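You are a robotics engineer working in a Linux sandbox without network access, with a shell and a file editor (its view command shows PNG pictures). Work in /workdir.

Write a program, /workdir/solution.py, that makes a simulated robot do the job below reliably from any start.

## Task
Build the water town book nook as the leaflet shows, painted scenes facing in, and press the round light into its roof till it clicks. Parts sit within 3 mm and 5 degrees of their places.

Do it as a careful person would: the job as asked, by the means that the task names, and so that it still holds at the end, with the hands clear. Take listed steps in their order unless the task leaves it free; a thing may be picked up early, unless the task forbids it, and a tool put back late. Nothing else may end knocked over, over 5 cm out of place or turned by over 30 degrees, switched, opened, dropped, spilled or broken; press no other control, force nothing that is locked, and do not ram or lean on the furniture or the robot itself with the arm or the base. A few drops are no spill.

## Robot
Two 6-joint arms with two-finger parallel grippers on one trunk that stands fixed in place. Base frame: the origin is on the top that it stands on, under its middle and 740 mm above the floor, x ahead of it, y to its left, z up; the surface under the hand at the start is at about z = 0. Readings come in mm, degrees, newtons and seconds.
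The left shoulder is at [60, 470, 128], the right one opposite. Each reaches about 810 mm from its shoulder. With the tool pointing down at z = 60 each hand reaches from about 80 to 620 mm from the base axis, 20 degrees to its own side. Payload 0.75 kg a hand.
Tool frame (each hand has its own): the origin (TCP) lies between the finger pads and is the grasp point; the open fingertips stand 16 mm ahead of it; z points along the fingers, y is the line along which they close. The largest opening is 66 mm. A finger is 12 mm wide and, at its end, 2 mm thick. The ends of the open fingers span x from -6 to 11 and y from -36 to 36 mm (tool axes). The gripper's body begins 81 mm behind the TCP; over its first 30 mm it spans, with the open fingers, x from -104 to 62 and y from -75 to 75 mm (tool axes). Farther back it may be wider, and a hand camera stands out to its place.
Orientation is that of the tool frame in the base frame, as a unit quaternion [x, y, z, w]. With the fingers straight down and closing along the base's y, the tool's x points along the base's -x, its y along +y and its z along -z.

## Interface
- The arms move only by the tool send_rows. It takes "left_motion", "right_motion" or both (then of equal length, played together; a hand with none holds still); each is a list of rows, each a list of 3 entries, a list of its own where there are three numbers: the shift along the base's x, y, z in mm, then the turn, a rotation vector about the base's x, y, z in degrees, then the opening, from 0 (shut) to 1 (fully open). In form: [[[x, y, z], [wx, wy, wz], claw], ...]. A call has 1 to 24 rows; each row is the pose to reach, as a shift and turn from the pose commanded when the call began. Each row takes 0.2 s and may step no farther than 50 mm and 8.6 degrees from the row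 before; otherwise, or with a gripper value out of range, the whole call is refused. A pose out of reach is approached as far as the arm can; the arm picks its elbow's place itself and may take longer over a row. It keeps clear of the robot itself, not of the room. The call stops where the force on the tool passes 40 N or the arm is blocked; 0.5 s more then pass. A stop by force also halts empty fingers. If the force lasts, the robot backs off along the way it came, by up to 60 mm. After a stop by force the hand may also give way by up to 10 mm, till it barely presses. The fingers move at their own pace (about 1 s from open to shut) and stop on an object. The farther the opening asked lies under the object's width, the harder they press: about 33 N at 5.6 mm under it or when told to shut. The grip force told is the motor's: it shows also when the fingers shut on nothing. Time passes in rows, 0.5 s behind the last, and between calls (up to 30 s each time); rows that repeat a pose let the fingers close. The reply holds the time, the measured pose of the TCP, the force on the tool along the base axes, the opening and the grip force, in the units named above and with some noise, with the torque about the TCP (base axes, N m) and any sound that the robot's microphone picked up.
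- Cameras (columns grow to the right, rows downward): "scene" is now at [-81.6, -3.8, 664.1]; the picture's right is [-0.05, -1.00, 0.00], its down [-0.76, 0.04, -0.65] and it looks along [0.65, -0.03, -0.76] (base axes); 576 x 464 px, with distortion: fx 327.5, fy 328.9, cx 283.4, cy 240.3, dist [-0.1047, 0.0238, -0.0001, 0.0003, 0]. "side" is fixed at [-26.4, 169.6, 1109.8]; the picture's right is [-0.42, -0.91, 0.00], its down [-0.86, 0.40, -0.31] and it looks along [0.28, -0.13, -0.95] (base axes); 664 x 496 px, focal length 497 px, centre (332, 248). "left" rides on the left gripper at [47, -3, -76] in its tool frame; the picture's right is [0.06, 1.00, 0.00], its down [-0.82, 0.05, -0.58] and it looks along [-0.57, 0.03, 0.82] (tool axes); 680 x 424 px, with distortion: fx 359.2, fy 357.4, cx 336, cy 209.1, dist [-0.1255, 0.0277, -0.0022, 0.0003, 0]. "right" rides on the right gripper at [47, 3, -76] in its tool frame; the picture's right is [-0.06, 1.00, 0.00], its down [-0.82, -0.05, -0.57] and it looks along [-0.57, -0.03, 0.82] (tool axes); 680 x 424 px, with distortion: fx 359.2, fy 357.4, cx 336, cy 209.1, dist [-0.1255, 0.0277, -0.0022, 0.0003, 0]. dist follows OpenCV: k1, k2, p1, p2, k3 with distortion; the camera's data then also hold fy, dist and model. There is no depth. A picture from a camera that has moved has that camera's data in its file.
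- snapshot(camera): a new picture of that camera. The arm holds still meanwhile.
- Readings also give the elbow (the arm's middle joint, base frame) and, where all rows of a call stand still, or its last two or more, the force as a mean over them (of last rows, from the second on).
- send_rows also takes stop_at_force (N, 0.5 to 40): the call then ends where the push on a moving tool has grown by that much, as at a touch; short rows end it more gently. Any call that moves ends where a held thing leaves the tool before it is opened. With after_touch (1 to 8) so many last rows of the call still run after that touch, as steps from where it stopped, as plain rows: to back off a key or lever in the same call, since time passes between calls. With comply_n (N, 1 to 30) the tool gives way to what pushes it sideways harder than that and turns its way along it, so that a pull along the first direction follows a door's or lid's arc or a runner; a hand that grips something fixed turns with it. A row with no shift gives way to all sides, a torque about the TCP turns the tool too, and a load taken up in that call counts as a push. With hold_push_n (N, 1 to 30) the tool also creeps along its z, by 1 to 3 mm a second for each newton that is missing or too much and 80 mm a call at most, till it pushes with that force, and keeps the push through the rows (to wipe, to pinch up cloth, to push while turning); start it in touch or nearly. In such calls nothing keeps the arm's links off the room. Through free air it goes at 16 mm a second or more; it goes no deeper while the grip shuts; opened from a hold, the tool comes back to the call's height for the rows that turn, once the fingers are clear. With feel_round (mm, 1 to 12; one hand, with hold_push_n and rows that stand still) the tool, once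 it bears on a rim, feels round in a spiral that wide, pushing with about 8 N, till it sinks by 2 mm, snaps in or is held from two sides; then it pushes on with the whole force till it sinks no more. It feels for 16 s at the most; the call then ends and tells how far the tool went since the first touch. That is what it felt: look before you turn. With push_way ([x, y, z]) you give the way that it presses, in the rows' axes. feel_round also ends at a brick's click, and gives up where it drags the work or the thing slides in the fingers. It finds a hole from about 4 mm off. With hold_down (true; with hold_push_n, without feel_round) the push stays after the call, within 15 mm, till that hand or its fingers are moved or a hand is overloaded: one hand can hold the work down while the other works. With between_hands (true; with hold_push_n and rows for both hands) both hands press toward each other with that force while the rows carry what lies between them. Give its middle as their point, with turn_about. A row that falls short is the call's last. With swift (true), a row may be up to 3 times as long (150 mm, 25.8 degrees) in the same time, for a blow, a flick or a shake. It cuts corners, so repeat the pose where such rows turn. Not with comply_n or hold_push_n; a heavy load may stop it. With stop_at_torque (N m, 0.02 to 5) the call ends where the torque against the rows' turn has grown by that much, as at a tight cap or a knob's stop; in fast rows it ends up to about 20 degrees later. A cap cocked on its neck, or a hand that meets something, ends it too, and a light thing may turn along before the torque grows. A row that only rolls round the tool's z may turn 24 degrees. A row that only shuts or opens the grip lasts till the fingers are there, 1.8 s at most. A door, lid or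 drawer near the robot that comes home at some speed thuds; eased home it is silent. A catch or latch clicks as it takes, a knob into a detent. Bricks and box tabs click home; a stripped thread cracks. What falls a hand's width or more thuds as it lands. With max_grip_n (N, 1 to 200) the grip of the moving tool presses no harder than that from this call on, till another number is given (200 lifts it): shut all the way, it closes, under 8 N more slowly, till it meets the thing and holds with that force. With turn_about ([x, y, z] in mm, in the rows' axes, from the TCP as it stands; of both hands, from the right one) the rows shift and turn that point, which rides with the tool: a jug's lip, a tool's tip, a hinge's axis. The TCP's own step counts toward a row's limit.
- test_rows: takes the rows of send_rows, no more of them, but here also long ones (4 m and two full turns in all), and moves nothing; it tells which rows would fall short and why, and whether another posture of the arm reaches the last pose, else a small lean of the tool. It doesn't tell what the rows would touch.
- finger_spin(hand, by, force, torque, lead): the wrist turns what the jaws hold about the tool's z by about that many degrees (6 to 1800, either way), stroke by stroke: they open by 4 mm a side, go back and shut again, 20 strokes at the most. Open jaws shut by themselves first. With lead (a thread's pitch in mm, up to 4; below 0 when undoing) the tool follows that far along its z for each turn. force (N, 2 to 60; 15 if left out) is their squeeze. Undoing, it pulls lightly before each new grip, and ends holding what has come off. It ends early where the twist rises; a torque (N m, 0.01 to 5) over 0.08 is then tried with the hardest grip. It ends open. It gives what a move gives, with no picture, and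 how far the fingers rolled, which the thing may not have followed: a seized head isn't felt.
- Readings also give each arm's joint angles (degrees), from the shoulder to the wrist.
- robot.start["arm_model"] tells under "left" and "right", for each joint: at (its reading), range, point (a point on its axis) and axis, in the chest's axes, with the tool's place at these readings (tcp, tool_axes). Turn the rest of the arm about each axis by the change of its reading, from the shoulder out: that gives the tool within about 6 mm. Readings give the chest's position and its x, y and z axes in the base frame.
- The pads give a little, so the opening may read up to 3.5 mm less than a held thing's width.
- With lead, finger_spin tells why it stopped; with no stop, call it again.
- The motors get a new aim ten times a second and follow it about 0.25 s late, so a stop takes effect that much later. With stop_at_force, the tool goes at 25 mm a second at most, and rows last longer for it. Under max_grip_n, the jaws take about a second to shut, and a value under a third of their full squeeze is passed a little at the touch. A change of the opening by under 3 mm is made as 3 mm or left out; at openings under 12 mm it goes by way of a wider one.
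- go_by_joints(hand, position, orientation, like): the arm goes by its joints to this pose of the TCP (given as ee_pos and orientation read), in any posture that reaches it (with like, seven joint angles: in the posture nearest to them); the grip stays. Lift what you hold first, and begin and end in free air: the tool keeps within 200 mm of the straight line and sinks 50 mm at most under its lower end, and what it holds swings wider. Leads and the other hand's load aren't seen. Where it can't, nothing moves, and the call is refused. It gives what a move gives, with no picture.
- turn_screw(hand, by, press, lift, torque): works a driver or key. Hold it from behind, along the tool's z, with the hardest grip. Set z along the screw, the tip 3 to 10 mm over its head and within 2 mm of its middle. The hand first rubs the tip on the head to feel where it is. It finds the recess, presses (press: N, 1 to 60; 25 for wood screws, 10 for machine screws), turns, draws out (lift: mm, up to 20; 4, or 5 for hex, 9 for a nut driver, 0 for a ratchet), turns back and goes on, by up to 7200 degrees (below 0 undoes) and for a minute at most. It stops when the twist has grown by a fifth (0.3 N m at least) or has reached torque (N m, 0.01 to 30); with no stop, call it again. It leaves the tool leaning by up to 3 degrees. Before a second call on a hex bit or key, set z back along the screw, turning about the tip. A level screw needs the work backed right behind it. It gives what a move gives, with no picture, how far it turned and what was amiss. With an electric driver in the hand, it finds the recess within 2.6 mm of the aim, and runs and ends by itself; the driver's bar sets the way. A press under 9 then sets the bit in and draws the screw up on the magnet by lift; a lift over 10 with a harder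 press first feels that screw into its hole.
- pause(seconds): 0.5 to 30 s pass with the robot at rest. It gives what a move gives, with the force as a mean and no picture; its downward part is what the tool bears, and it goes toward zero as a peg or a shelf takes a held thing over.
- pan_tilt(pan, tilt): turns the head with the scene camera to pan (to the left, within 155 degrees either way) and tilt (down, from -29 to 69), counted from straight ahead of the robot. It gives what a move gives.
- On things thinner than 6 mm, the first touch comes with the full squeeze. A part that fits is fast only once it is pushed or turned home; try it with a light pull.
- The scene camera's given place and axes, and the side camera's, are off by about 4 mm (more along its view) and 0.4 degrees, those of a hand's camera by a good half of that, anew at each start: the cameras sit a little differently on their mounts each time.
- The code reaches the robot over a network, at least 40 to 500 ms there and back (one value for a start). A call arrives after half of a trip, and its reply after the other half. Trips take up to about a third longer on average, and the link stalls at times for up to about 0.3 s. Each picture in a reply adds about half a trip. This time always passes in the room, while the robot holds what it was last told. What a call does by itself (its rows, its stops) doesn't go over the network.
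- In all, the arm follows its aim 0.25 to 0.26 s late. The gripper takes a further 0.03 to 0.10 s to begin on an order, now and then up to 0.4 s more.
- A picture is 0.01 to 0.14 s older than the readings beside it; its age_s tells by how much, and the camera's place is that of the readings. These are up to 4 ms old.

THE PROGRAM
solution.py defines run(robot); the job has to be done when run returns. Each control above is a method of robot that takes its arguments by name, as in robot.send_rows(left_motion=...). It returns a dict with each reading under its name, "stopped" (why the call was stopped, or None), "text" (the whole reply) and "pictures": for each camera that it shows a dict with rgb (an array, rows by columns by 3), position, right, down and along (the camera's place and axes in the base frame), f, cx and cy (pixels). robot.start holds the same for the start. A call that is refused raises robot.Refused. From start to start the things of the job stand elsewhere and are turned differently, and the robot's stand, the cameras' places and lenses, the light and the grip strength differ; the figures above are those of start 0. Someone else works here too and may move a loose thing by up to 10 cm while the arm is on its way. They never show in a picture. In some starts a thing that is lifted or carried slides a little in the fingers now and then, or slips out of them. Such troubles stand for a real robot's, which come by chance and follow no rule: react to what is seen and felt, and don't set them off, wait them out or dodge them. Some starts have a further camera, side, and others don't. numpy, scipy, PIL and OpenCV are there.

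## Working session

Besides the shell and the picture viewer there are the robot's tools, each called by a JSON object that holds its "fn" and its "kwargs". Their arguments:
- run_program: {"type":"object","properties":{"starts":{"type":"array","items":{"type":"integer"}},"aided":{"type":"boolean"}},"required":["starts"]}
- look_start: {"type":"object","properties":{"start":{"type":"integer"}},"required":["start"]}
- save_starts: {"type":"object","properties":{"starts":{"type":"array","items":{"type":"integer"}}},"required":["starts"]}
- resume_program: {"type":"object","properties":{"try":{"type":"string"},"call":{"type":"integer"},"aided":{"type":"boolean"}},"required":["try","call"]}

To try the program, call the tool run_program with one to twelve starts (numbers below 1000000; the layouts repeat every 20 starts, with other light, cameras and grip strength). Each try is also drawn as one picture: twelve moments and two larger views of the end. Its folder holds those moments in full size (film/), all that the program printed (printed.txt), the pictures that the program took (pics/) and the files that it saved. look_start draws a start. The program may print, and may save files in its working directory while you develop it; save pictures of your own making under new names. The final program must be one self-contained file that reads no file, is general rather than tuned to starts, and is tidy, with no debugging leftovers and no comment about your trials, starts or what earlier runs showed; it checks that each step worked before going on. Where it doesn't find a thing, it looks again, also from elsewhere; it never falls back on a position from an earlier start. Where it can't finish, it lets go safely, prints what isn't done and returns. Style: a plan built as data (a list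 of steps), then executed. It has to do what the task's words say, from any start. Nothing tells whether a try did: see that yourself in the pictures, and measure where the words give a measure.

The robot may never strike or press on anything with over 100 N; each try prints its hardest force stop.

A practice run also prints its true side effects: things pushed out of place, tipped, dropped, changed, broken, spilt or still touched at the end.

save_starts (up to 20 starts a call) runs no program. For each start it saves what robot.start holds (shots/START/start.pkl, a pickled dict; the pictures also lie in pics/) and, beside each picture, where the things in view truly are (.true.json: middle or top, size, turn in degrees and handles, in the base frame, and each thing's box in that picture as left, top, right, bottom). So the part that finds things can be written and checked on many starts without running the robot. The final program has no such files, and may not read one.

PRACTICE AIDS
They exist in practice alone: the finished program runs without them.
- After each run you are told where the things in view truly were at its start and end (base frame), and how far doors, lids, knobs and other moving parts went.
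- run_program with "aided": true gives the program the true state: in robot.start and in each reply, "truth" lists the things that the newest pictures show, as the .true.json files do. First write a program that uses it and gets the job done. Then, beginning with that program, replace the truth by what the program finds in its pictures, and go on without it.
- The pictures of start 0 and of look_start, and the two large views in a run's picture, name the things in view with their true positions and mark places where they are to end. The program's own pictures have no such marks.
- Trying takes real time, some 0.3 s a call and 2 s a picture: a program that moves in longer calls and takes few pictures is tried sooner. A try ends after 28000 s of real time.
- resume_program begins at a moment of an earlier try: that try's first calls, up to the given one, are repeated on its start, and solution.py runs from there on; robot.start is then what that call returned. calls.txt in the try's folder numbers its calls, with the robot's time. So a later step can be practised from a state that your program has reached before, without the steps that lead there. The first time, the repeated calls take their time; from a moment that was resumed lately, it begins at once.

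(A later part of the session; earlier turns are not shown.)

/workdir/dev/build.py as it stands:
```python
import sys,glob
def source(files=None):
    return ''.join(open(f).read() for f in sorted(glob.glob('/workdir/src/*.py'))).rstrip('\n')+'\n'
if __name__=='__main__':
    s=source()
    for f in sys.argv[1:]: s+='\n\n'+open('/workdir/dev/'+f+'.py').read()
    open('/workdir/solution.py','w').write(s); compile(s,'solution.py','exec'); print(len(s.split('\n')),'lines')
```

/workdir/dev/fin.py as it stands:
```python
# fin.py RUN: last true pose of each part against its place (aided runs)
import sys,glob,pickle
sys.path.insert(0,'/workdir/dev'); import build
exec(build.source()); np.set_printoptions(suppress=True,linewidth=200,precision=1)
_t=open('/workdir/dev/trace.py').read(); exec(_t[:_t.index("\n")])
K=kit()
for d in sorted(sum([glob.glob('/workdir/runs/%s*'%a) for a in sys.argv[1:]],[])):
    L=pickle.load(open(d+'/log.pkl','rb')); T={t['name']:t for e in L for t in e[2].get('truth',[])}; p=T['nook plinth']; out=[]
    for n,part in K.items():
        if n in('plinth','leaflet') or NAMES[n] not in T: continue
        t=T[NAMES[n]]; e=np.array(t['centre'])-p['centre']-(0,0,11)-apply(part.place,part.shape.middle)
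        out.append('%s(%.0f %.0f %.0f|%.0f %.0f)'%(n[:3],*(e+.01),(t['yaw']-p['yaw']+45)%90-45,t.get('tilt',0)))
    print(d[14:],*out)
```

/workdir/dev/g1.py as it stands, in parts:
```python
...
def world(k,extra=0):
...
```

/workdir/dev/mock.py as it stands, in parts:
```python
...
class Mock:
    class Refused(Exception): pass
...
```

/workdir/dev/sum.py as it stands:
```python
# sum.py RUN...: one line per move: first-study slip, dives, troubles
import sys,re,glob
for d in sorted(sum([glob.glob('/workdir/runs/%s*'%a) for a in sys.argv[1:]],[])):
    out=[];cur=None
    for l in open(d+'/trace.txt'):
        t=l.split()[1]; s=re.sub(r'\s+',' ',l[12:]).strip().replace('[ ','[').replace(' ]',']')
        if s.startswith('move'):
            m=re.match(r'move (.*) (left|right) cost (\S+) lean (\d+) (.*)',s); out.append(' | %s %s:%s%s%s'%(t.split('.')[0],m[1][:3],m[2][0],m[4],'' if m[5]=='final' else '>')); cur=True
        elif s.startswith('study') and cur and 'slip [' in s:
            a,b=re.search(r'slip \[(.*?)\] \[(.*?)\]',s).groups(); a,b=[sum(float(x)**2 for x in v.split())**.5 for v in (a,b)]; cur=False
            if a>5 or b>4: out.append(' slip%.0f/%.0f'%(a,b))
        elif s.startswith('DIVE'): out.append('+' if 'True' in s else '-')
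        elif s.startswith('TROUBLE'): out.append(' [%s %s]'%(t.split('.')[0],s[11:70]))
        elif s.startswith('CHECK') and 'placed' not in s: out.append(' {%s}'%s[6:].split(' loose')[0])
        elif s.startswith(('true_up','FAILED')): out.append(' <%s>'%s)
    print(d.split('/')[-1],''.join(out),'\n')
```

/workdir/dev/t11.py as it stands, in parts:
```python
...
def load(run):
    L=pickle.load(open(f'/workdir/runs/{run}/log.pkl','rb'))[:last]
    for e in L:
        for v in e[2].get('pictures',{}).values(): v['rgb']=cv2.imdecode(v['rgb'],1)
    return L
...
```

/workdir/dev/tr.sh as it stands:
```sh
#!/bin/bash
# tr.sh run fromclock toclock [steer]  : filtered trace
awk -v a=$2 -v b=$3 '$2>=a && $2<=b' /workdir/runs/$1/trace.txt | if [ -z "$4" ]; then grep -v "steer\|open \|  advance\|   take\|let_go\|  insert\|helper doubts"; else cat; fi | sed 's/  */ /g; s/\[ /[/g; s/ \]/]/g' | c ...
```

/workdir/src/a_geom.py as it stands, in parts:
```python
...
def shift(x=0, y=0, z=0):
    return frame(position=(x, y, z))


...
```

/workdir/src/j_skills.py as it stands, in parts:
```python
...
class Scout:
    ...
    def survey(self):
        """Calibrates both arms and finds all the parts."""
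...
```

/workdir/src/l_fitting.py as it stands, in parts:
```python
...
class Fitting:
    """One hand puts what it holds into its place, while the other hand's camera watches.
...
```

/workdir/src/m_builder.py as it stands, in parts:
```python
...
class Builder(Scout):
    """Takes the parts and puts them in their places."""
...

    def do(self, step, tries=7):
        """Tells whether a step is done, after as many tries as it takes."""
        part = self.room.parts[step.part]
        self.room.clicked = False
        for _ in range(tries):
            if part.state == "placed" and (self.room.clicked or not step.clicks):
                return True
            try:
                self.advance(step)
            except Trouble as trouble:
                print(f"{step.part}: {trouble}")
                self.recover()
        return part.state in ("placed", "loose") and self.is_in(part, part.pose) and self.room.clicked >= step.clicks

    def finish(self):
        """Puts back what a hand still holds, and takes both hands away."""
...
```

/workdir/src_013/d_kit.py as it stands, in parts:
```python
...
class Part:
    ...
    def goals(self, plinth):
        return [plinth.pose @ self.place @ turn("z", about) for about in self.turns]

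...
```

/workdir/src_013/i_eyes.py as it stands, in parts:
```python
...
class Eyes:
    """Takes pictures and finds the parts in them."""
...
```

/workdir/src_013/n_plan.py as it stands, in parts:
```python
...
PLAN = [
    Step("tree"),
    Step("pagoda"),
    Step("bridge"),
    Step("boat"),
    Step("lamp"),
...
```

```bash
cd /workdir && export OMP_NUM_THREADS=1 OPENBLAS_NUM_THREADS=1 && cat > dev/fuzz.py <<'E'
# mock with random mishaps: only Trouble may come out
import sys
src=open('/workdir/dev/mock.py').read(); head,tail=src.split("for k in map(int,sys.argv[1:]):")
exec(head); R=np.random.default_rng(int(sys.argv[1])); LOUD=[]
_v=viewpoints
def viewpoints(*a,**k):
    r=_v(*a,**k); u=R.random(); return r[:0] if u<.06 and ON else r[:1] if u<.12 and ON else r
def fit(sights,unknowns,reaches=0):
    m=.1 if R.random()<.15 and ON else .9
    for s in sights: s.match,s.length=m,500
    return 1
_s=Mock.send_rows
def sr(s,**kw):
    r=dict(_s(s,**kw))
    if ON and R.random()<.012:
        r['text']='left hand out of reach'
    return r
Mock.send_rows=sr
_gj=Mock.go_by_joints
def gj(s,**kw):
    if ON and R.random()<.2: raise s.Refused('no')
    return _gj(s,**kw)
Mock.go_by_joints=gj
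Fitting.post_helper=_ph
for k in map(int,sys.argv[2:]):
    W=world(k).room.parts; rob=Mock(k); b=Builder(rob); rob.b=b; t=time.time(); print(k,end=''); ON=False
    Eyes.search=lambda s,part,views:(.9 if R.random()<.8 or not ON else .2,W[part.name].pose if W[part.name].pose is not None else shift(355,397,3))
    try:
        b.survey(); ON=True
        for step in PLAN:
            if not b.do(step):
                print(' !!FAILED',step.part); b.finish(); p=b.room.parts[step.part]; p.pose=p.goals(b.plinth)[0]; p.state='placed'
                for a in b.arms: a.load=None
        b.finish()
    except Exception: print(traceback.format_exc()[-1200:])
    print(' | clock',round(rob.clock),'calls',rob.calls,'pics',rob.pics,'cpu',round(time.time()-t))
E
(timeout 560 python dev/fuzz.py 1 2 18 5 > /tmp/f1.txt 2>&1 &) ; timeout 560 python dev/fuzz.py 2 11 16 0 > /tmp/f2.txt 2>&1; sleep 20; cat /tmp/f1.txt /tmp/f2.txt | cut -c1-200 | grep -v "^[a-z ]*: the" | tail -60
```

```text
GLIDE take [-57.  18.  94.  31.  56. 107.] [-57.  18.  94.  31.  56. 107.]
 pag:l30pagoda: the pagoda is not where it was
 pag:l30 bri:r10 bri:r0bridge: the bridge is not where it was
 bri:r10bridge: the left arm stopped: it falls short of its aim
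 boa:l10 boa:l10boat: the right arm finds no place to look from
 lam:r20 sky:l30 gre:l10 red:r10gate: the right arm stopped: it falls short of its aim
 gat:l20gate: the gate is not where it was
 gat:l20 gre:l20green wall: the green wall is not where it was
 gre:l20green wall: the left arm stopped: it falls short of its aim
 red:r10red wall: the right arm stopped: it falls short of its aim
 red:r10 bea:r10beam: the cameras do not make out the held beam
 gre:l20 red:r10 bea:r1011 tre:l100> tre:r50tree: the left arm stopped: it falls short of its aim
 pag:l30pagoda: the right arm finds no place to look from
 bri:r10bridge: the cameras do not make out the held bridge
 boa:l10boat: the right arm finds no place to look from
 lam:r20 sky:l30 gre:l10green wall: the cameras do not make out the held green wall
 red:r10red wall: the right arm stopped: it falls short of its aim
 red:r10 gat:l20gate: the right arm finds no place to look from
 bea:r10beam: the beam is not where it was
 bea:r10 roo:r10roof: the right arm stopped: it falls short of its aim
 roo:r10roof: the roof is not where it was
 roo:r10 lig:l30 | clock 1460 calls 471 pics 221 cpu 51
16 tre:l90>tree: the tree is not where it was
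 tre:l90> tre:l60 pag:l40pagoda: the pagoda is not where it was
 pag:l40 bri:l10 boa:l55> boa:l0boat: the right arm stopped: it falls short of its aim
 lam:l0 sky:l10 gre:l10green wall: the green wall is not where it was
 gre:l10green wall: the green wall is not where it was
 gre:l10green wall: the right arm stopped: it falls short of its aim
 red:r20red wall: the red wall is not where it was
 red:r20 gat:l10 bea:r30beam: the right arm stopped: it falls short of its aim
 gre:l10green wall: the green wall is not where it was
 gre:l10 red:l20red wall: the red wall is not where it was
 red:l20 bea:r30beam: the left arm finds no place to look from
 bea:r30beam: the beam is not where it was
 bea:r30 bea:l10 roo:r30
GLIDE let_go [ 57.  27.  52.  16.  76. -33.] [ 57.  27.  52.  16.  76. -33.]
 roo:l10roof: the roof is not where it was
 roo:r30
GLIDE bear [ 59.  31.  53.  16.  71. -33.] [ 59.  31.  53.  16.  71. -33.]
 roo:l10 lig:l10light: the light is not where it was
 lig:l10light: the light is not where it was
 lig:l10light: the left arm stopped: it falls short of its aim
 lig:l10light: the right arm finds no place to look from
 lig:l10light: the light is not where it was
 lig:l10 | clock 2161 calls 673 pics 310 cpu 80
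0 tre:r110>tree: the tree is not where it was
 tre:r40pagoda: the right arm stopped: it falls short of its aim
 pag:l30pagoda: the right arm finds no place to look from
 bri:r10 boa:l10boat: the left arm stopped: it falls short of its aim
 boa:l10boat: the left arm stopped: it falls short of its aim
 boa:l10boat: the boat is not where it was
 boa:l10 lam:r20lamp: the right arm stopped: it falls short of its aim
 sky:l30sky: the right arm finds no place to look from
 gre:l10green wall: the green wall is not where it was

GLIDE recover [-26. -16. 106.   4.  81. -26.] [-26. -16. 106.   4.  81. -26.]
 gre:l10 red:r10 gat:l20 bea:r10 sky:r20 gre:l20 red:r20red wall: the red wall is not where it was
 red:r20 gat:r10gate: the gate is not where it was
 gat:r10 roo:r10 lig:l30light: the right arm finds no place to look from
 | clock 1650 calls 531 pics 249 cpu 54
```

```bash
cd /workdir; sleep 100; ps aux | grep fuzz | head -3; grep -c . /tmp/f1.txt; grep -n "Traceback\|Error\|FAILED\|clock" /tmp/f1.txt /tmp/f2.txt | cut -c1-200
```

```text
agent     8595  0.0  0.0   4320  2592 ?        S    01:42   0:00 grep fuzz
54
/tmp/f1.txt:10: | clock 1464 calls 472 pics 223 cpu 48
/tmp/f1.txt:17: !!FAILED tree
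/tmp/f1.txt:33: lig:r10 | clock 1711 calls 533 pics 252 cpu 87
/tmp/f1.txt:54: | clock 2086 calls 646 pics 305 cpu 76
/tmp/f2.txt:15: roo:r10 lig:l30 | clock 1460 calls 471 pics 221 cpu 51
/tmp/f2.txt:41: lig:l10 | clock 2161 calls 673 pics 310 cpu 80
/tmp/f2.txt:57: | clock 1650 calls 531 pics 249 cpu 54
```

```bash
cd /workdir && export OMP_NUM_THREADS=1 OPENBLAS_NUM_THREADS=1 && sed -i 's/def do(self, step, tries=7)/def do(self, step, tries=10)/' src/m_builder.py && python dev/build.py rec trace e2 && rm -rf src_015 && cp -r src src_015
```

```text
2373 lines
```

{"fn": "run_program", "kwargs": {"starts": [318,418,518,311,316,307,305,302], "aided": true}}

```text
start 318: the program ran to its end; ended at 1819 s after 891 calls; force stops 0; side effects: none; picture: runs/015_start318/film.png
truly, at the start (base frame, mm): red pagoda middle [484.0, -19.0, 59.0], turned -20.0 degrees; willow tree middle [334.0, 125.0, 27.0], turned -124.0 degrees; lamp post middle [255.0, 100.0, 48.0], turned -90.0 degrees; canal boat middle [256.0, 401.0, 10.0], turned -69.0 degrees; arched bridge middle [171.0, -165.0, 23.0], turned -73.0 degrees; night sky panel middle [475.0, 100.0, 91.0], turned -90.0 degrees; moon gate panel middle [475.0, 250.0, 91.0], turned -90.0 degrees; green side wall middle [350.0, 350.0, 91.0], turned -90.0 degrees; red side wall middle [360.0, -420.0, 91.0], turned 90.0 degrees; lantern beam middle [371.0, -176.0, 31.0], turned 70.0 degrees; nook roof middle [330.0, -325.0, 23.0], turned -90.0 degrees; round light middle [370.0, 269.0, 22.0], turned 105.0 degrees; nook plinth middle [320.0, -35.0, 20.0], turned -90.0 degrees; nook kit board middle [360.0, -35.0, 28.0], turned -90.0 degrees; book nook leaflet middle [625.0, -235.0, 133.0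], turned -90.0 degrees
truly, at the end (base frame, mm): red pagoda middle [372.0, -61.0, 67.0], turned -91.0 degrees; willow tree middle [368.0, -8.0, 65.0], turned 90.0 degrees; lamp post middle [274.0, -65.0, 56.0], turned 179.0 degrees; canal boat middle [281.0, -30.0, 36.0], turned -90.0 degrees; arched bridge middle [324.0, -34.0, 40.0], turned 90.0 degrees; night sky panel middle [399.0, -35.0, 99.0], turned -90.0 degrees; moon gate panel middle [242.0, -35.0, 99.0], turned -90.0 degrees; green side wall middle [320.0, 16.0, 99.0], turned -90.0 degrees; red side wall middle [320.0, -84.0, 99.0], turned 90.0 degrees; lantern beam middle [320.0, -35.0, 159.0], turned 90.0 degrees; nook roof middle [320.0, -35.0, 185.0], turned -90.0 degrees; round light middle [320.0, -35.0, 198.0], turned -14.0 degrees; book nook leaflet middle [625.0, -235.0, 133.0], turned -90.0 degrees
boat: the boat is not where it was
CHECK sky loose [ 0.   0.2 -0.1] [-0.2  2.6 -0. ]
roof: the right arm stopped: stopped in row 6 (right hand): the held thing left the tool; the commanded pose is now the measured one
roof: the right arm stopped: stopped in row 7 (right hand): the held thing left the tool; the commanded pose is now the measured one
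calls 892 clock 1818.5 cpu 97

start 418: the program ran to its end; ended at 1635 s after 763 calls; force stops 0; side effects: none; picture: runs/015_start418/film.png
truly, at the start (base frame, mm): red pagoda middle [484.0, -19.0, 59.0], turned -20.0 degrees; willow tree middle [334.0, 125.0, 27.0], turned -124.0 degrees; lamp post middle [255.0, 100.0, 48.0], turned -90.0 degrees; canal boat middle [256.0, 401.0, 10.0], turned -69.0 degrees; arched bridge middle [171.0, -165.0, 23.0], turned -73.0 degrees; night sky panel middle [475.0, 100.0, 91.0], turned -90.0 degrees; moon gate panel middle [475.0, 250.0, 91.0], turned -90.0 degrees; green side wall middle [350.0, 350.0, 91.0], turned -90.0 degrees; red side wall middle [360.0, -420.0, 91.0], turned 90.0 degrees; lantern beam middle [371.0, -176.0, 31.0], turned 70.0 degrees; nook roof middle [330.0, -325.0, 23.0], turned -90.0 degrees; round light middle [370.0, 269.0, 22.0], turned 105.0 degrees; nook plinth middle [320.0, -35.0, 20.0], turned -90.0 degrees; nook kit board middle [360.0, -35.0, 28.0], turned -90.0 degrees; book nook leaflet middle [625.0, -235.0, 133.0], turned -90.0 degrees
truly, at the end (base frame, mm): red pagoda middle [372.0, -61.0, 67.0], turned -1.0 degrees; willow tree middle [367.0, -8.0, 65.0], turned 89.0 degrees; lamp post middle [274.0, -65.0, 56.0], turned 180.0 degrees; canal boat middle [280.0, -30.0, 36.0], turned -91.0 degrees; arched bridge middle [324.0, -34.0, 40.0], turned -90.0 degrees; night sky panel middle [397.0, -34.0, 99.0], turned -90.0 degrees; moon gate panel middle [241.0, -34.0, 99.0], turned -90.0 degrees; green side wall middle [319.0, 15.0, 99.0], turned -90.0 degrees; red side wall middle [319.0, -84.0, 99.0], turned 90.0 degrees; lantern beam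 middle [319.0, -35.0, 159.0], turned 90.0 degrees; nook roof middle [318.0, -35.0, 185.0], turned -90.0 degrees; round light middle [318.0, -35.0, 198.0], turned -13.0 degrees; book nook leaflet middle [625.0, -235.0, 133.0], turned -90.0 degrees
boat: the boat lies otherwise than it seemed
calls 764 clock 1634.8 cpu 89

start 518: the program ran to its end; ended at 2948 s after 1085 calls; force stops 1, the hardest at 59 N; side effects: nook boat on the floor; picture: runs/015_start518/film.png
truly, at the start (base frame, mm): red pagoda middle [484.0, -19.0, 59.0], turned -20.0 degrees; willow tree middle [334.0, 125.0, 27.0], turned -124.0 degrees; lamp post middle [255.0, 100.0, 48.0], turned -90.0 degrees; canal boat middle [256.0, 401.0, 10.0], turned -69.0 degrees; arched bridge middle [171.0, -165.0, 23.0], turned -73.0 degrees; night sky panel middle [475.0, 100.0, 91.0], turned -90.0 degrees; moon gate panel middle [475.0, 250.0, 91.0], turned -90.0 degrees; green side wall middle [350.0, 350.0, 91.0], turned -90.0 degrees; red side wall middle [360.0, -420.0, 91.0], turned 90.0 degrees; lantern beam middle [371.0, -176.0, 31.0], turned 70.0 degrees; nook roof middle [330.0, -325.0, 23.0], turned -90.0 degrees; round light middle [370.0, 269.0, 22.0], turned 105.0 degrees; nook plinth middle [320.0, -35.0, 20.0], turned -90.0 degrees; nook kit board middle [360.0, -35.0, 28.0], turned -90.0 degrees; book nook leaflet middle [625.0, -235.0, 133.0], turned -90.0 degrees
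truly, at the end (base frame, mm): red pagoda middle [372.0, -61.0, 67.0], turned 0.0 degrees; willow tree middle [367.0, -9.0, 65.0], turned 90.0 degrees; lamp post middle [274.0, -65.0, 56.0], turned 180.0 degrees; canal boat middle [756.0, 1325.0, -723.0], turned -180.0 degrees; arched bridge middle [324.0, -35.0, 40.0], turned -90.0 degrees; night sky panel middle [397.0, -34.0, 99.0], turned -90.0 degrees; moon gate panel middle [241.0, -34.0, 99.0], turned -90.0 degrees; green side wall middle [319.0, 16.0, 99.0], turned -90.0 degrees; red side wall middle [320.0, -84.0, 99.0], turned 90.0 degrees; lantern beam middle [319.0, -33.0, 159.0], turned 90.0 degrees; nook roof middle [320.0, -33.0, 185.0], turned -90.0 degrees; round light middle [320.0, -33.0, 198.0], turned -16.0 degrees; book nook leaflet middle [625.0, -235.0, 133.0], turned -90.0 degrees
boat: the left arm stopped: stopped in row 1 (left hand): the force on the tool passed its limit at 59 N (the readings are from after the stop); the commanded pose is now the measured one
boat: the boat is not where it was
boat: the boat is not to be found
boat: the boat is not to be found
boat: the boat is not to be found
boat: the boat is not to be found
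boat: the boat is not to be found
boat: the boat is not to be found
boat: the boat is not to be found
boat: the boat is not to be found
FAILED boat
calls 1086 clock 2947.7 cpu 207

start 311: the program ran to its end; ended at 1673 s after 751 calls; force stops 0; side effects: none; picture: runs/015_start311/film.png
truly, at the start (base frame, mm): red pagoda middle [398.0, 160.0, 59.0], turned 135.0 degrees; willow tree middle [481.0, 344.0, 27.0], turned -130.0 degrees; lamp post middle [255.0, 100.0, 48.0], turned -90.0 degrees; canal boat middle [233.0, 264.0, 28.0], turned 135.0 degrees; arched bridge middle [170.0, -153.0, 23.0], turned 22.0 degrees; night sky panel middle [475.0, 100.0, 91.0], turned -90.0 degrees; moon gate panel middle [475.0, 250.0, 91.0], turned -90.0 degrees; green side wall middle [350.0, 350.0, 91.0], turned -90.0 degrees; red side wall middle [360.0, -420.0, 91.0], turned 90.0 degrees; lantern beam middle [406.0, -179.0, 31.0], turned 111.0 degrees; nook roof middle [330.0, -325.0, 23.0], turned -90.0 degrees; round light middle [424.0, 278.0, 22.0], turned 81.0 degrees; nook plinth middle [320.0, -35.0, 20.0], turned -90.0 degrees; nook kit board middle [360.0, -35.0, 28.0], turned -90.0 degrees; book nook leaflet middle [625.0, -235.0, 133.0], turned -90.0 degrees
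truly, at the end (base frame, mm): red pagoda middle [371.0, -61.0, 67.0], turned 0.0 degrees; willow tree middle [366.0, -8.0, 65.0], turned -90.0 degrees; lamp post middle [273.0, -65.0, 56.0], turned -180.0 degrees; canal boat middle [279.0, -30.0, 36.0], turned 90.0 degrees; arched bridge middle [323.0, -34.0, 40.0], turned 90.0 degrees; night sky panel middle [397.0, -34.0, 99.0], turned -90.0 degrees; moon gate panel middle [241.0, -34.0, 99.0], turned -90.0 degrees; green side wall middle [319.0, 16.0, 99.0], turned -90.0 degrees; red side wall middle [319.0, -84.0, 99.0], turned 90.0 degrees; lantern beam middle [319.0, -34.0, 159.0], turned 90.0 degrees; nook roof middle [319.0, -33.0, 185.0], turned -90.0 degrees; round light middle [319.0, -33.0, 198.0], turned -39.0 degrees; book nook leaflet middle [625.0, -235.0, 133.0], turned -90.0 degrees
CHECK gate loose [0.2 0.2 0.4] [ 0.1 -2.5 -0.2]
calls 752 clock 1672.6 cpu 94

start 316: the program ran to its end; ended at 1444 s after 723 calls; force stops 0; side effects: none; picture: runs/015_start316/film.png
truly, at the start (base frame, mm): red pagoda middle [518.0, 267.0, 50.0], turned -126.0 degrees; willow tree middle [355.0, 313.0, 27.0], turned 95.0 degrees; lamp post middle [255.0, 200.0, 48.0], turned -90.0 degrees; canal boat middle [189.0, 251.0, 9.0], turned -21.0 degrees; arched bridge middle [219.0, -100.0, 32.0], turned 75.0 degrees; night sky panel middle [475.0, 200.0, 91.0], turned -90.0 degrees; moon gate panel middle [475.0, 350.0, 91.0], turned -90.0 degrees; green side wall middle [350.0, 450.0, 91.0], turned -90.0 degrees; red side wall middle [360.0, -320.0, 91.0], turned 90.0 degrees; lantern beam middle [342.0, -373.0, 22.0], turned 2.0 degrees; nook roof middle [330.0, -225.0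, 23.0], turned -90.0 degrees; round light middle [388.0, 221.0, 22.0], turned 158.0 degrees; nook plinth middle [320.0, 65.0, 20.0], turned -90.0 degrees; nook kit board middle [360.0, 65.0, 28.0], turned -90.0 degrees; book nook leaflet middle [625.0, -132.0, 133.0], turned -90.0 degrees
truly, at the end (base frame, mm): red pagoda middle [372.0, 38.0, 67.0], turned 0.0 degrees; willow tree middle [367.0, 92.0, 65.0], turned 92.0 degrees; lamp post middle [274.0, 34.0, 56.0], turned -180.0 degrees; canal boat middle [280.0, 69.0, 36.0], turned -90.0 degrees; arched bridge middle [324.0, 66.0, 40.0], turned -90.0 degrees; night sky panel middle [398.0, 66.0, 99.0], turned -90.0 degrees; moon gate panel middle [242.0, 66.0, 99.0], turned -90.0 degrees; green side wall middle [320.0, 116.0, 99.0], turned -90.0 degrees; red side wall middle [320.0, 16.0, 99.0], turned 90.0 degrees; lantern beam middle [320.0, 66.0, 159.0], turned -90.0 degrees; nook roof middle [320.0, 66.0, 185.0], turned -90.0 degrees; round light middle [320.0, 66.0, 198.0], turned -83.0 degrees
calls 724 clock 1443.9 cpu 87

start 307: the program ran to its end; ended at 1535 s after 732 calls; force stops 0; side effects: none; picture: runs/015_start307/film.png
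truly, at the start (base frame, mm): red pagoda middle [302.0, 291.0, 59.0], turned 51.0 degrees; willow tree middle [390.0, 216.0, 27.0], turned 95.0 degrees; lamp post middle [255.0, 100.0, 48.0], turned -90.0 degrees; canal boat middle [85.0, 80.0, 19.0], turned -68.0 degrees; arched bridge middle [184.0, -224.0, 28.0], turned -180.0 degrees; night sky panel middle [475.0, 100.0, 91.0], turned -90.0 degrees; moon gate panel middle [475.0, 250.0, 91.0], turned -90.0 degrees; green side wall middle [350.0, 350.0, 91.0], turned -90.0 degrees; red side wall middle [360.0, -420.0, 91.0], turned 90.0 degrees; lantern beam middle [323.0, -371.0, 31.0], turned -157.0 degrees; nook roof middle [440.0, -201.0, 23.0], turned 1.0 degrees; round light middle [293.0, 174.0, 22.0], turned 108.0 degrees; nook plinth middle [320.0, -35.0, 20.0], turned -90.0 degrees; nook kit board middle [360.0, -35.0, 28.0], turned -90.0 degrees; book nook leaflet middle [625.0, -235.0, 133.0], turned -90.0 degrees
truly, at the end (base frame, mm): red pagoda middle [371.0, -63.0, 67.0], turned -90.0 degrees; willow tree middle [366.0, -9.0, 65.0], turned 90.0 degrees; lamp post middle [273.0, -66.0, 56.0], turned 180.0 degrees; canal boat middle [279.0, -32.0, 36.0], turned 91.0 degrees; arched bridge middle [323.0, -35.0, 40.0], turned 90.0 degrees; night sky panel middle [397.0, -35.0, 99.0], turned -90.0 degrees; moon gate panel middle [241.0, -35.0, 99.0], turned -90.0 degrees; green side wall middle [319.0, 15.0, 99.0], turned -90.0 degrees; red side wall middle [319.0, -85.0, 99.0], turned 90.0 degrees; lantern beam middle [319.0, -35.0, 159.0], turned -90.0 degrees; nook roof middle [319.0, -35.0, 185.0], turned 90.0 degrees; round light middle [319.0, -35.0, 198.0], turned -146.0 degrees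; book nook leaflet middle [625.0, -235.0, 133.0], turned -90.0 degrees
CHECK sky loose [-0.   0.   0.1] [0.1 2.5 0.1]
calls 733 clock 1534.9 cpu 85

start 305: the program ran to its end; ended at 2026 s after 829 calls; force stops 0; side effects: none; picture: runs/015_start305/film.png
truly, at the start (base frame, mm): red pagoda middle [408.0, 114.0, 59.0], turned 1.0 degrees; willow tree middle [360.0, 282.0, 27.0], turned 46.0 degrees; lamp post middle [255.0, 100.0, 48.0], turned -90.0 degrees; canal boat middle [102.0, 96.0, 19.0], turned 99.0 degrees; arched bridge middle [219.0, -213.0, 28.0], turned 21.0 degrees; night sky panel middle [475.0, 100.0, 91.0], turned -90.0 degrees; moon gate panel middle [475.0, 250.0, 91.0], turned -90.0 degrees; green side wall middle [350.0, 350.0, 91.0], turned -90.0 degrees; red side wall middle [360.0, -420.0, 91.0], turned 90.0 degrees; lantern beam middle [392.0, -178.0, 31.0], turned -105.0 degrees; nook roof middle [330.0, -325.0, 23.0], turned -90.0 degrees; round light middle [359.0, 205.0, 22.0], turned 172.0 degrees; nook plinth middle [320.0, -35.0, 20.0], turned -90.0 degrees; nook kit board middle [360.0, -35.0, 28.0], turned -90.0 degrees; book nook leaflet middle [625.0, -235.0, 133.0], turned -90.0 degrees
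truly, at the end (base frame, mm): red pagoda middle [372.0, -61.0, 67.0], turned -90.0 degrees; willow tree middle [367.0, -8.0, 65.0], turned 90.0 degrees; lamp post middle [273.0, -65.0, 56.0], turned 179.0 degrees; canal boat middle [279.0, -30.0, 36.0], turned -90.0 degrees; arched bridge middle [323.0, -34.0, 40.0], turned -90.0 degrees; night sky panel middle [397.0, -34.0, 99.0], turned -90.0 degrees; moon gate panel middle [241.0, -34.0, 99.0], turned -90.0 degrees; green side wall middle [319.0, 16.0, 99.0], turned -90.0 degrees; red side wall middle [319.0, -84.0, 99.0], turned 90.0 degrees; lantern beam middle [319.0, -34.0, 159.0], turned -90.0 degrees; nook roof middle [318.0, -33.0, 185.0], turned -90.0 degrees; round light middle [318.0, -33.0, 198.0], turned -96.0 degrees; book nook leaflet middle [625.0, -235.0, 133.0], turned -90.0 degrees
CHECK sky loose [ 0.  -0.5  0.2] [-0.   1.9 -0.3]
gate: the left arm stopped: stopped in row 8 (left hand): the held thing left the tool; the commanded pose is now the measured one
CHECK gate loose [ 0.2 -0.2  0.1] [-0.3 -2.4 -0.3]
CHECK sky loose [0.3 0.1 0. ] [0.1 2.3 0.1]
calls 830 clock 2026.1 cpu 88

start 302: the program ran to its end; ended at 1383 s after 718 calls; force stops 0; side effects: none; picture: runs/015_start302/film.png
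truly, at the start (base frame, mm): red pagoda middle [425.0, 85.0, 59.0], turned 135.0 degrees; willow tree middle [440.0, -68.0, 27.0], turned -10.0 degrees; lamp post middle [255.0, 100.0, 48.0], turned -90.0 degrees; canal boat middle [144.0, -139.0, 19.0], turned -116.0 degrees; arched bridge middle [206.0, -211.0, 28.0], turned -102.0 degrees; night sky panel middle [475.0, 100.0, 91.0], turned -90.0 degrees; moon gate panel middle [475.0, 250.0, 91.0], turned -90.0 degrees; green side wall middle [350.0, 350.0, 91.0], turned -90.0 degrees; red side wall middle [360.0, -420.0, 91.0], turned 90.0 degrees; lantern beam middle [478.0, -176.0, 31.0], turned -109.0 degrees; nook roof middle [330.0, -325.0, 23.0], turned -90.0 degrees; round light middle [429.0, 271.0, 22.0], turned -111.0 degrees; nook plinth middle [320.0, -35.0, 20.0], turned -90.0 degrees; nook kit board middle [360.0, -35.0, 28.0], turned -90.0 degrees; book nook leaflet middle [625.0, -235.0, 133.0], turned -90.0 degrees
truly, at the end (base frame, mm): willow tree middle [366.0, -9.0, 65.0], turned -92.0 degrees; lamp post middle [273.0, -66.0, 56.0], turned 180.0 degrees; canal boat middle [279.0, -31.0, 36.0], turned -90.0 degrees; arched bridge middle [324.0, -35.0, 40.0], turned 90.0 degrees; night sky panel middle [397.0, -35.0, 99.0], turned -90.0 degrees; moon gate panel middle [241.0, -35.0, 99.0], turned -90.0 degrees; green side wall middle [319.0, 15.0, 99.0], turned -90.0 degrees; red side wall middle [319.0, -85.0, 99.0], turned 90.0 degrees; lantern beam middle [319.0, -35.0, 159.0], turned -90.0 degrees; nook roof middle [318.0, -35.0, 185.0], turned -90.0 degrees; round light middle [318.0, -35.0, 198.0], turned 129.0 degrees; book nook leaflet middle [625.0, -235.0, 133.0], turned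 -90.0 degrees
calls 719 clock 1382.9 cpu 85
```

```bash
cd /workdir && export OMP_NUM_THREADS=1 OPENBLAS_NUM_THREADS=1; python dev/sum.py 015_start318 015_start418 015_start518 015_start305 015_start302| cut -c1-700; python dev/fin.py 015_start302 | cut -c1-300; t=$(grep -m1 "move boat" runs/015_start518/trace.txt | awk '{print $2}'); bash dev/tr.sh 015_start518 $t $(python -c "print($t+150)") s | head -60
```

```text
015_start302  | 185 tre:r90> | 262 tre:r60 slip4/6+ | 364 pag:r30+ | 452 bri:r10+ | 544 boa:r0+ | 627 lam:r20+ | 715 sky:l30+ | 809 gre:l10+ | 877 red:r10-+ | 969 gat:l10--+ | 1115 bea:r10+ | 1205 roo:r10+ | 1272 lig:l20+ 

015_start305  | 219 tre:l90> | 294 tre:l50 slip1/4+ | 418 pag:l30+ | 549 bri:r10+ | 660 boa:l10+ | 765 lam:r20+ | 876 sky:l30-+ {sky} | 1043 sky:r20 | 1088 gre:l10+ | 1190 red:r10+ | 1293 gat:l20 [1315 take the left arm stopped: stopped in row 8 (left hand): th] | 1347 gat:l20+ {gate} | 1477 gat:r10 | 1584 bea:r10+ {sky} | 1720 sky:r20 | 1771 roo:r10+ | 1884 lig:l20+ 

015_start318  | 205 tre:l90> | 273 tre:l50 slip4/5+ | 371 pag:r20+ | 472 bri:r0+ | 568 boa:l80> | 631 boa:r45> [644 locate the boat is not where it was] | 680 boa:r35> | 734 boa:r0+ | 837 lam:r20+ | 919 sky:l30+ {sky} | 1045 sky:r20 | 1079 gre:l10+ | 1164 red:r10+ | 1250 gat:l20+ | 1374 bea:r10 slip5/0+ | 1476 roo:r10 [1496 run the right arm stopped: stopped in row 6 (right hand): t] | 1553 roo:r10 [1572 take the right arm stopped: stopped in row 7 (right hand): ] | 1623 roo:r10+ | 1711 lig:l20+ 

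015_start418  | 236 tre:l90> | 308 tre:l50+ | 413 pag:r20+ | 515 bri:r10+ | 608 boa:l85> | 668 boa:r60> [679 take the boat lies otherwise than it seemed] | 688 boa:l55> | 745 boa:r0+ | 837 lam:r20+ | 927 sky:l30+ | 1031 gre:l10-+ | 1119 red:r10 slip6/2+ | 1212 gat:l20+ | 1338 bea:r10+ | 1442 roo:r10+ | 1517 lig:l20+ 

015_start518  | 271 tre:l90> | 347 tre:l50 slip5/3+ | 462 pag:r20+ | 568 bri:r0+ | 669 boa:l80> [694 open_to the left arm stopped: stopped in row 1 (left hand):] | 707 boa:l85> [718 locate the boat is not where it was] [863 find_again the boat is not to be found] [1045 find_again the boat is not to be found] [1187 find_again the boat is not to be found] [1366 find_again the boat is not to be found] [1500 find_again the boat is not to be found] [1690 find_again the boat is not to be found] [1842 find_again the boat is not to be found] [1982 find_again the boat is not to be found] <FAILED boat> | 1988 lam:r20+ | 2100 sky:l30+ | 2221 gre:l10 slip5/2-+ | 2343 red:r10+ | 2446 gat:l20+ | 2585 bea:

015_start302 tre(0 0 0|-2 0) pag(1 0 0|0 0) bri(1 0 0|0 0) boa(0 0 1|0 0) lam(0 0 0|0 0) sky(0 0 0|0 0) gre(0 0 0|0 0) red(0 0 0|0 0) gat(0 0 0|0 0) bea(0 0 0|0 0) roo(-1 0 0|0 0) lig(-1 0 0|39 0)
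 243 669.6 move boat left cost 10.4 lean 80 [256. 227. 22.]
 246 680.7 locate o30 0.81 [0.6 -2.8 0.6] [0.1 0.3 0.9]
 249 685.1 locate o31 0.81 [0.2 -0.3 0.] [0.5 0. 0.2]
 250 688.2 steer l [1. -3.8 -13.3] [-0.5 0. 0.3] -> [0.6 -0.5 0.2] [-0.2 0.1 -0.1] F [0. 1.5 3.1]
 251 690.2 steer l [1.4 -3.1 -7.3] [-0.2 0.1 -0.1] -> [0.3 0.1 -1.8] [0. -0.3 0.4] F [-5.1 4.3 14.2]
 252 691.7 steer l [0.3 0.1 -1.8] [0. -0.3 0.4] -> [0.4 0.1 -1.7] [0.1 -0.5 0.3] F [-5.8 4.4 13.4]
 253 693.3 steer l [0.4 0.1 -1.7] [0.1 -0.5 0.3] -> [0.3 0.1 -1.5] [0.2 -0.5 0.4] F [-11. 6. 21.6]
 253 694.6 REPLY send_rows {'stopped': 'stopped in row 1 (left hand): the force on the tool passed its limit at 59 N (the readings are from after the stop); the commanded
 254 694.6 TROUBLE in open_to the left arm stopped: stopped in row 1 (left hand): the force on the tool passed its limit at 59 N (the readings are from after the stop); t
 254 694.6 recover
 254 697.6 REPLY send_rows {'stops so far': '1, the hardest at 59 N'}
 255 697.6 advance
 255 697.6 take
 255 698.8 REPLY go_by_joints {'stops so far': '1, the hardest at 59 N'}
 256 704.6 REPLY send_rows {'stops so far': '1, the hardest at 59 N'}
 257 707.7 REPLY send_rows {'stops so far': '1, the hardest at 59 N'}
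 258 707.7 move boat left cost 9.6 lean 85 [467. 401. 14.]
 258 715.4 REPLY send_rows {'heard': 'thud, thud, thud, thud', 'stops so far': '1, the hardest at 59 N'}
 259 718.3 REPLY send_rows {'stops so far': '1, the hardest at 59 N'}
 261 718.3 locate o32 0.05 [0. 0. 0.] [0. 0. 0.]
 261 718.3 TROUBLE in locate the boat is not where it was
 261 718.3 recover
 261 718.3 advance
 261 718.3 find_again
 261 722.3 REPLY send_rows {'stops so far': '1, the hardest at 59 N'}
 263 728.0 REPLY send_rows {'stops so far': '1, the hardest at 59 N'}
 265 732.9 REPLY send_rows {'stops so far': '1, the hardest at 59 N'}
 268 741.4 REPLY send_rows {'stops so far': '1, the hardest at 59 N'}
 269 744.9 REPLY send_rows {'stops so far': '1, the hardest at 59 N'}
 270 749.9 REPLY send_rows {'stops so far': '1, the hardest at 59 N'}
 272 755.5 REPLY send_rows {'stops so far': '1, the hardest at 59 N'}
 273 761.5 REPLY send_rows {'stops so far': '1, the hardest at 59 N'}
 274 763.0 REPLY send_rows {'stops so far': '1, the hardest at 59 N'}
 276 770.7 REPLY send_rows {'stops so far': '1, the hardest at 59 N'}
 277 772.0 REPLY send_rows {'stops so far': '1, the hardest at 59 N'}
 278 778.0 REPLY send_rows {'stops so far': '1, the hardest at 59 N'}
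 279 780.8 REPLY send_rows {'stops so far': '1, the hardest at 59 N'}
 281 785.4 REPLY send_rows {'stops so far': '1, the hardest at 59 N'}
 283 793.6 REPLY send_rows {'stops so far': '1, the hardest at 59 N'}
 284 797.4 REPLY send_rows {'stops so far': '1, the hardest at 59 N'}
 285 801.1 REPLY send_rows {'stops so far': '1, the hardest at 59 N'}
 287 805.3 REPLY send_rows {'stops so far': '1, the hardest at 59 N'}
 288 810.0 REPLY send_rows {'stops so far': '1, the hardest at 59 N'}
 290 817.0 REPLY send_rows {'stops so far': '1, the hardest at 59 N'}
```

```bash
cd /workdir && export OMP_NUM_THREADS=1 OPENBLAS_NUM_THREADS=1 && python - <<'E'
import pickle, numpy as np,cv2
log=pickle.load(open('runs/015_start518/log.pkl','rb'))
for i in range(243,262):
    n,kw,r,aims=log[i]
    T={t['name']:t for t in r.get('truth',[])}
    b=T.get('canal boat')
    print(i,n,len(kw.get('left_motion',[])),kw.get('left_motion',[[0,0,0]])[-1][2], r.get('left_ee_pos'), r.get('left_gripper_width'), r.get('left_grip_force'), r.get('left_wrist_force'), b and (b['centre'],b['yaw']))
ims=[cv2.imread(f'runs/015_start518/o0{k}.jpg') for k in (30,31,32)]
cv2.imwrite('v/b.png',np.hstack([cv2.resize(i,(440,440)) for i in ims]))
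E
for r in 318 418; do t=$(grep -m1 "move boat" runs/015_start$r/trace.txt | awk '{print $2}'); bash dev/tr.sh 015_start$r $t $(python -c "print($t+125)") s | cut -c1-150| head -44; echo; done
```

```text
243 send_rows 24 1.0 [260.3, 423.3, 167.5] 66.0 0.0 [4.6, -0.6, 1.1] ([256.0, 401.0, 10.0], -69.0)
244 send_rows 11 1.0 [251.6, 423.9, 71.9] 66.0 0.0 [2.5, 0.5, 2.3] ([256.0, 401.0, 10.0], -69.0)
245 snapshot 0 0 None None None None ([256.0, 401.0, 10.0], -69.0)
246 send_rows 5 1.0 [254.6, 414.8, 42.2] 66.0 0.0 [1.5, -0.5, 3.9] ([256.0, 401.0, 10.0], -69.0)
247 pause 0 0 [254.4, 414.8, 42.1] 66.0 0.0 [0.9, -0.2, 3.7] ([256.0, 401.0, 10.0], -69.0)
248 snapshot 0 0 None None None None ([256.0, 401.0, 10.0], -69.0)
249 send_rows 7 1.0 [254.9, 411.9, 28.4] 66.0 0.1 [0.0, 1.5, 3.1] ([256.0, 401.0, 10.0], -69.0)
250 send_rows 5 1.0 [256.0, 408.8, 22.8] 66.0 0.0 [-5.1, 4.3, 14.2] ([256.0, 401.0, 10.0], -69.0)
251 send_rows 3 1.0 [256.0, 408.8, 22.7] 66.0 0.1 [-5.8, 4.4, 13.4] ([256.0, 401.0, 10.0], -69.0)
252 send_rows 3 1.0 [256.1, 408.8, 22.5] 66.0 0.0 [-11.0, 6.0, 21.6] ([256.0, 401.0, 10.0], -69.0)
253 send_rows 3 0.0 [249.9, 405.9, 22.2] 51.6 0.1 [1.7, 1.7, 3.5] ([245.0, 398.0, 10.0], -70.0)
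254 send_rows 10 0.0 [244.9, 420.2, 68.9] 43.0 26.7 [-1.0, -2.4, -4.0] ([243.0, 414.0, 56.0], -69.0)
255 go_by_joints 0 0 [245.6, 420.9, 68.2] 43.0 26.5 [-3.3, 1.6, -0.6] ([244.0, 415.0, 56.0], -69.0)
256 send_rows 24 0.0 [314.9, 429.1, 263.5] 43.0 27.2 [-2.7, 1.5, -3.7] ([315.0, 429.0, 250.0], -15.0)
257 send_rows 11 0.0 [334.1, 427.2, 315.5] 43.0 26.9 [-2.1, 0.4, -3.1] ([336.0, 429.0, 303.0], -15.0)
258 send_rows 24 1.0 [258.9, 418.0, 163.8] 66.0 0.1 [2.8, -0.7, 1.9] ([756.0, 1325.0, -723.0], -180.0)
259 send_rows 10 1.0 [253.5, 418.3, 73.7] 66.0 0.0 [0.3, -2.3, 4.0] ([756.0, 1325.0, -723.0], -180.0)
260 snapshot 0 0 None None None None ([756.0, 1325.0, -723.0], -180.0)
261 send_rows 10 1.0 [263.1, 386.9, 217.6] 66.0 0.1 [-0.4, 0.8, -4.0] ([756.0, 1325.0, -723.0], -180.0)
 239 568.7 move boat left cost 9.0 lean 80 [170. -2. 13.]
 242 578.5 locate o30 0.81 [1. -2.8 1.2] [0.2 1.4 1.4]
 245 581.6 locate o31 0.77 [0.1 -0.1 0.3] [-0.2 -0.1 0.]
 246 584.0 steer l [0.5 -3.6 -11.6] [0.1 0.2 0.2] -> [0.9 -0.7 0.6] [-0.1 -1.7 0.4] F [-2.5 0.9 1.8]
 247 585.2 steer l [0.9 -0.7 0.6] [-0.1 -1.7 0.4] -> [0.3 -0.9 0.9] [-0.1 -1.6 0.4] F [0. 0.6 0.5]
 248 586.9 steer l [1. -3.5 -6.6] [-0.1 -1.6 0.4] -> [1.1 -0.5 -1.1] [-0.1 0.5 -0.1] F [0.3 5.2 11.3]
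 249 588.2 steer l [1.1 -0.5 -1.1] [-0.1 0.5 -0.1] -> [0.8 -0.2 -1.] [0. 0.4 0.3] F [-4.6 7.9 15.9]
 250 589.4 steer l [0.8 -0.2 -1.] [0. 0.4 0.3] -> [0.6 -0.2 -0.9] [-0.1 0.5 0.3] F [-10.1 6.5 20.]
 251 591.1 open l 0 -> 42.8
 253 594.6 lay_down
 257 611.1 steer l [-0.8 0.4 -19.3] [-0.2 0.1 -0.3] -> [0.3 -0.3 -2.2] [0.5 -0.2 0.1] F [0.6 -4.2 1.4]
 258 612.4 steer l [0.3 -0.3 -2.2] [0.5 -0.2 0.1] -> [-0.1 -1.3 2.2] [0.5 -0.1 0.4] F [-0.1 -4.6 0.7]
 259 613.7 steer l [-0.1 -1.3 2.2] [0.5 -0.1 0.4] -> [-0.7 -0.3 -0.] [0.7 -0. 0.3] F [-1.7 8. -0.4]
 260 615.3 steer l [-0.7 -0.3 -6.] [0.7 -0. 0.3] -> [-0.4 -2.9 3.4] [0.5 0.2 0.8] F [2.2 -10.7 1.3]
 261 617.2 bear 3 moved [-0.2 0.2 -0.1] [0.1 0.2 0.] F [-1.1 -2. 9.2] w 42.8
 262 619.1 bear 0 moved [0. 0.5 0.3] [0.1 -0.2 -0.] F [-0.2 5.1 -0.8] w 42.8
 262 619.1 let_go
 263 620.8 open l 66 -> 65.7
 264 623.5 advance
 264 623.5 take
 266 631.8 move boat right cost 5.0 lean 45 [164. -104. 0.]
 269 641.6 locate o32 0.47 [-1.3 -2.6 -5.4] [3.4 1.6 -0.3]
 272 644.7 locate o33 0.36 [0. 0. 0.] [0. 0. 0.]
 272 644.7 TROUBLE in locate the boat is not where it was
 272 644.7 recover
 273 647.7 advance
 273 647.7 find_again
 282 670.9 found 4 views; missing []
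 282 670.9 take
 284 680.2 move boat right cost 5.2 lean 35 [152. 2. 0.]
 287 690.2 locate o34 0.48 [2. -2.1 -3.6] [-0.8 -0.2 -0.2]
 290 693.3 locate o35 0.52 [-0.4 0.2 0.5] [-0.2 0.1 0.]

 247 608.6 move boat left cost 9.6 lean 85 [152. 215. 14.]
 250 618.7 locate o30 0.8 [0.4 -4.1 1.6] [-0.6 0.7 1.7]
 253 622.3 locate o31 0.79 [-0.1 0.3 -0.] [-0.2 -0. -0.7]
 254 625.0 steer l [1.3 -2.9 -12.7] [0.6 -0.6 0.3] -> [0.8 -0.4 -0.] [0.2 -0.2 -0.1] F [-0.4 2. 2.6]
 255 626.8 steer l [1.4 -2.5 -7.8] [0.2 -0.2 -0.1] -> [-0.5 -0.5 -1.8] [0. -0.5 -0.1] F [-7. 5.4 15.6]
 256 628.2 steer l [-0.5 -0.5 -1.8] [0. -0.5 -0.1] -> [-0.6 -0.4 -1.9] [0. -0.5 0.2] F [-5.9 4.5 14.6]
 257 629.6 steer l [-0.6 -0.4 -1.9] [0. -0.5 0.2] -> [-0.8 -0.2 -1.6] [0.1 -0.7 0.5] F [-8.2 4.8 18.6]
 258 631.4 open l 0 -> 43.0
 260 635.2 lay_down
 264 651.6 steer l [-0.6 0.3 -20.8] [0.1 0.1 0.2] -> [0.1 -0.5 0.] [-0.2 -0.1 0.2] F [0.6 -1.2 3.]
 265 653.2 steer l [0.1 -0.5 -6.] [-0.2 -0.1 0.2] -> [-0.6 0.3 -0.2] [-0.3 -0. -0.1] F [-1.4 3. 2.]
 266 655.2 bear 3 moved [-0.2 0.2 -1.2] [-0. -0. 0.2] F [0. -0.8 2.3] w 43.0
 267 657.2 bear 0 moved [0.1 0.5 -0.1] [0.2 0. -0.1] F [1. -0.2 -1.4] w 43.0
 267 657.2 let_go
 268 659.0 open l 66 -> 65.9
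 269 661.8 advance
 269 661.8 take
 271 668.4 move boat right cost 6.3 lean 60 [169. -242. 0.]
 274 679.2 locate o32 0.56 [3.2 -10.7 -4.3] [-11.8 1.5 -0.2]
 274 679.2 TROUBLE in take the boat lies otherwise than it seemed
 274 679.2 recover
 274 679.2 advance
 274 679.2 take
 276 688.2 move boat left cost 4.9 lean 55 [170. 23. 0.]
 279 697.0 locate o33 0.71 [-0.1 -3. -0.4] [0. 0.2 -0.5]
 282 700.6 locate o34 0.77 [0.1 0.5 0.1] [0.3 -0. 0.3]
 283 703.3 steer l [-0.3 7.2 -11.] [0.2 -0.2 0.1] -> [-0.2 -0.8 -0.5] [0.2 0.3 -0.] F [1. -3.8 0.4]
 284 705.1 steer l [-1. 3.7 -7.1] [0.2 0.3 -0.] -> [0.2 0.3 -0.7] [0.6 0.4 0.2] F [1.3 -3.9 0.1]
 285 706.9 open l 0 -> 42.9
 287 710.7 lay_down
 290 724.3 steer l [1. -0.2 -22.] [-0. 0.1 0.1] -> [0.3 0.4 -0.1] [-0.1 -0.4 -0.9] F [0.9 0.1 2.6]
 291 726.1 steer l [0.3 0.4 -6.1] [-0.1 -0.4 -0.9] -> [0.6 0.2 -0.3] [-0.5 -0.4 -0.9] F [-0.7 3. 3.2]
 292 728.1 bear 3 moved [-0.5 0.4 -1.3] [0.2 -0.3 -0.2] F [0.9 -2.8 5.] w 42.9
 293 730.1 bear 0 moved [0.2 -0.4 1.2] [-0.1 -0.3 -0.1] F [-0.8 0. 1.7] w 42.9
 293 730.1 let_go
 294 732.0 open l 66 -> 65.8
```

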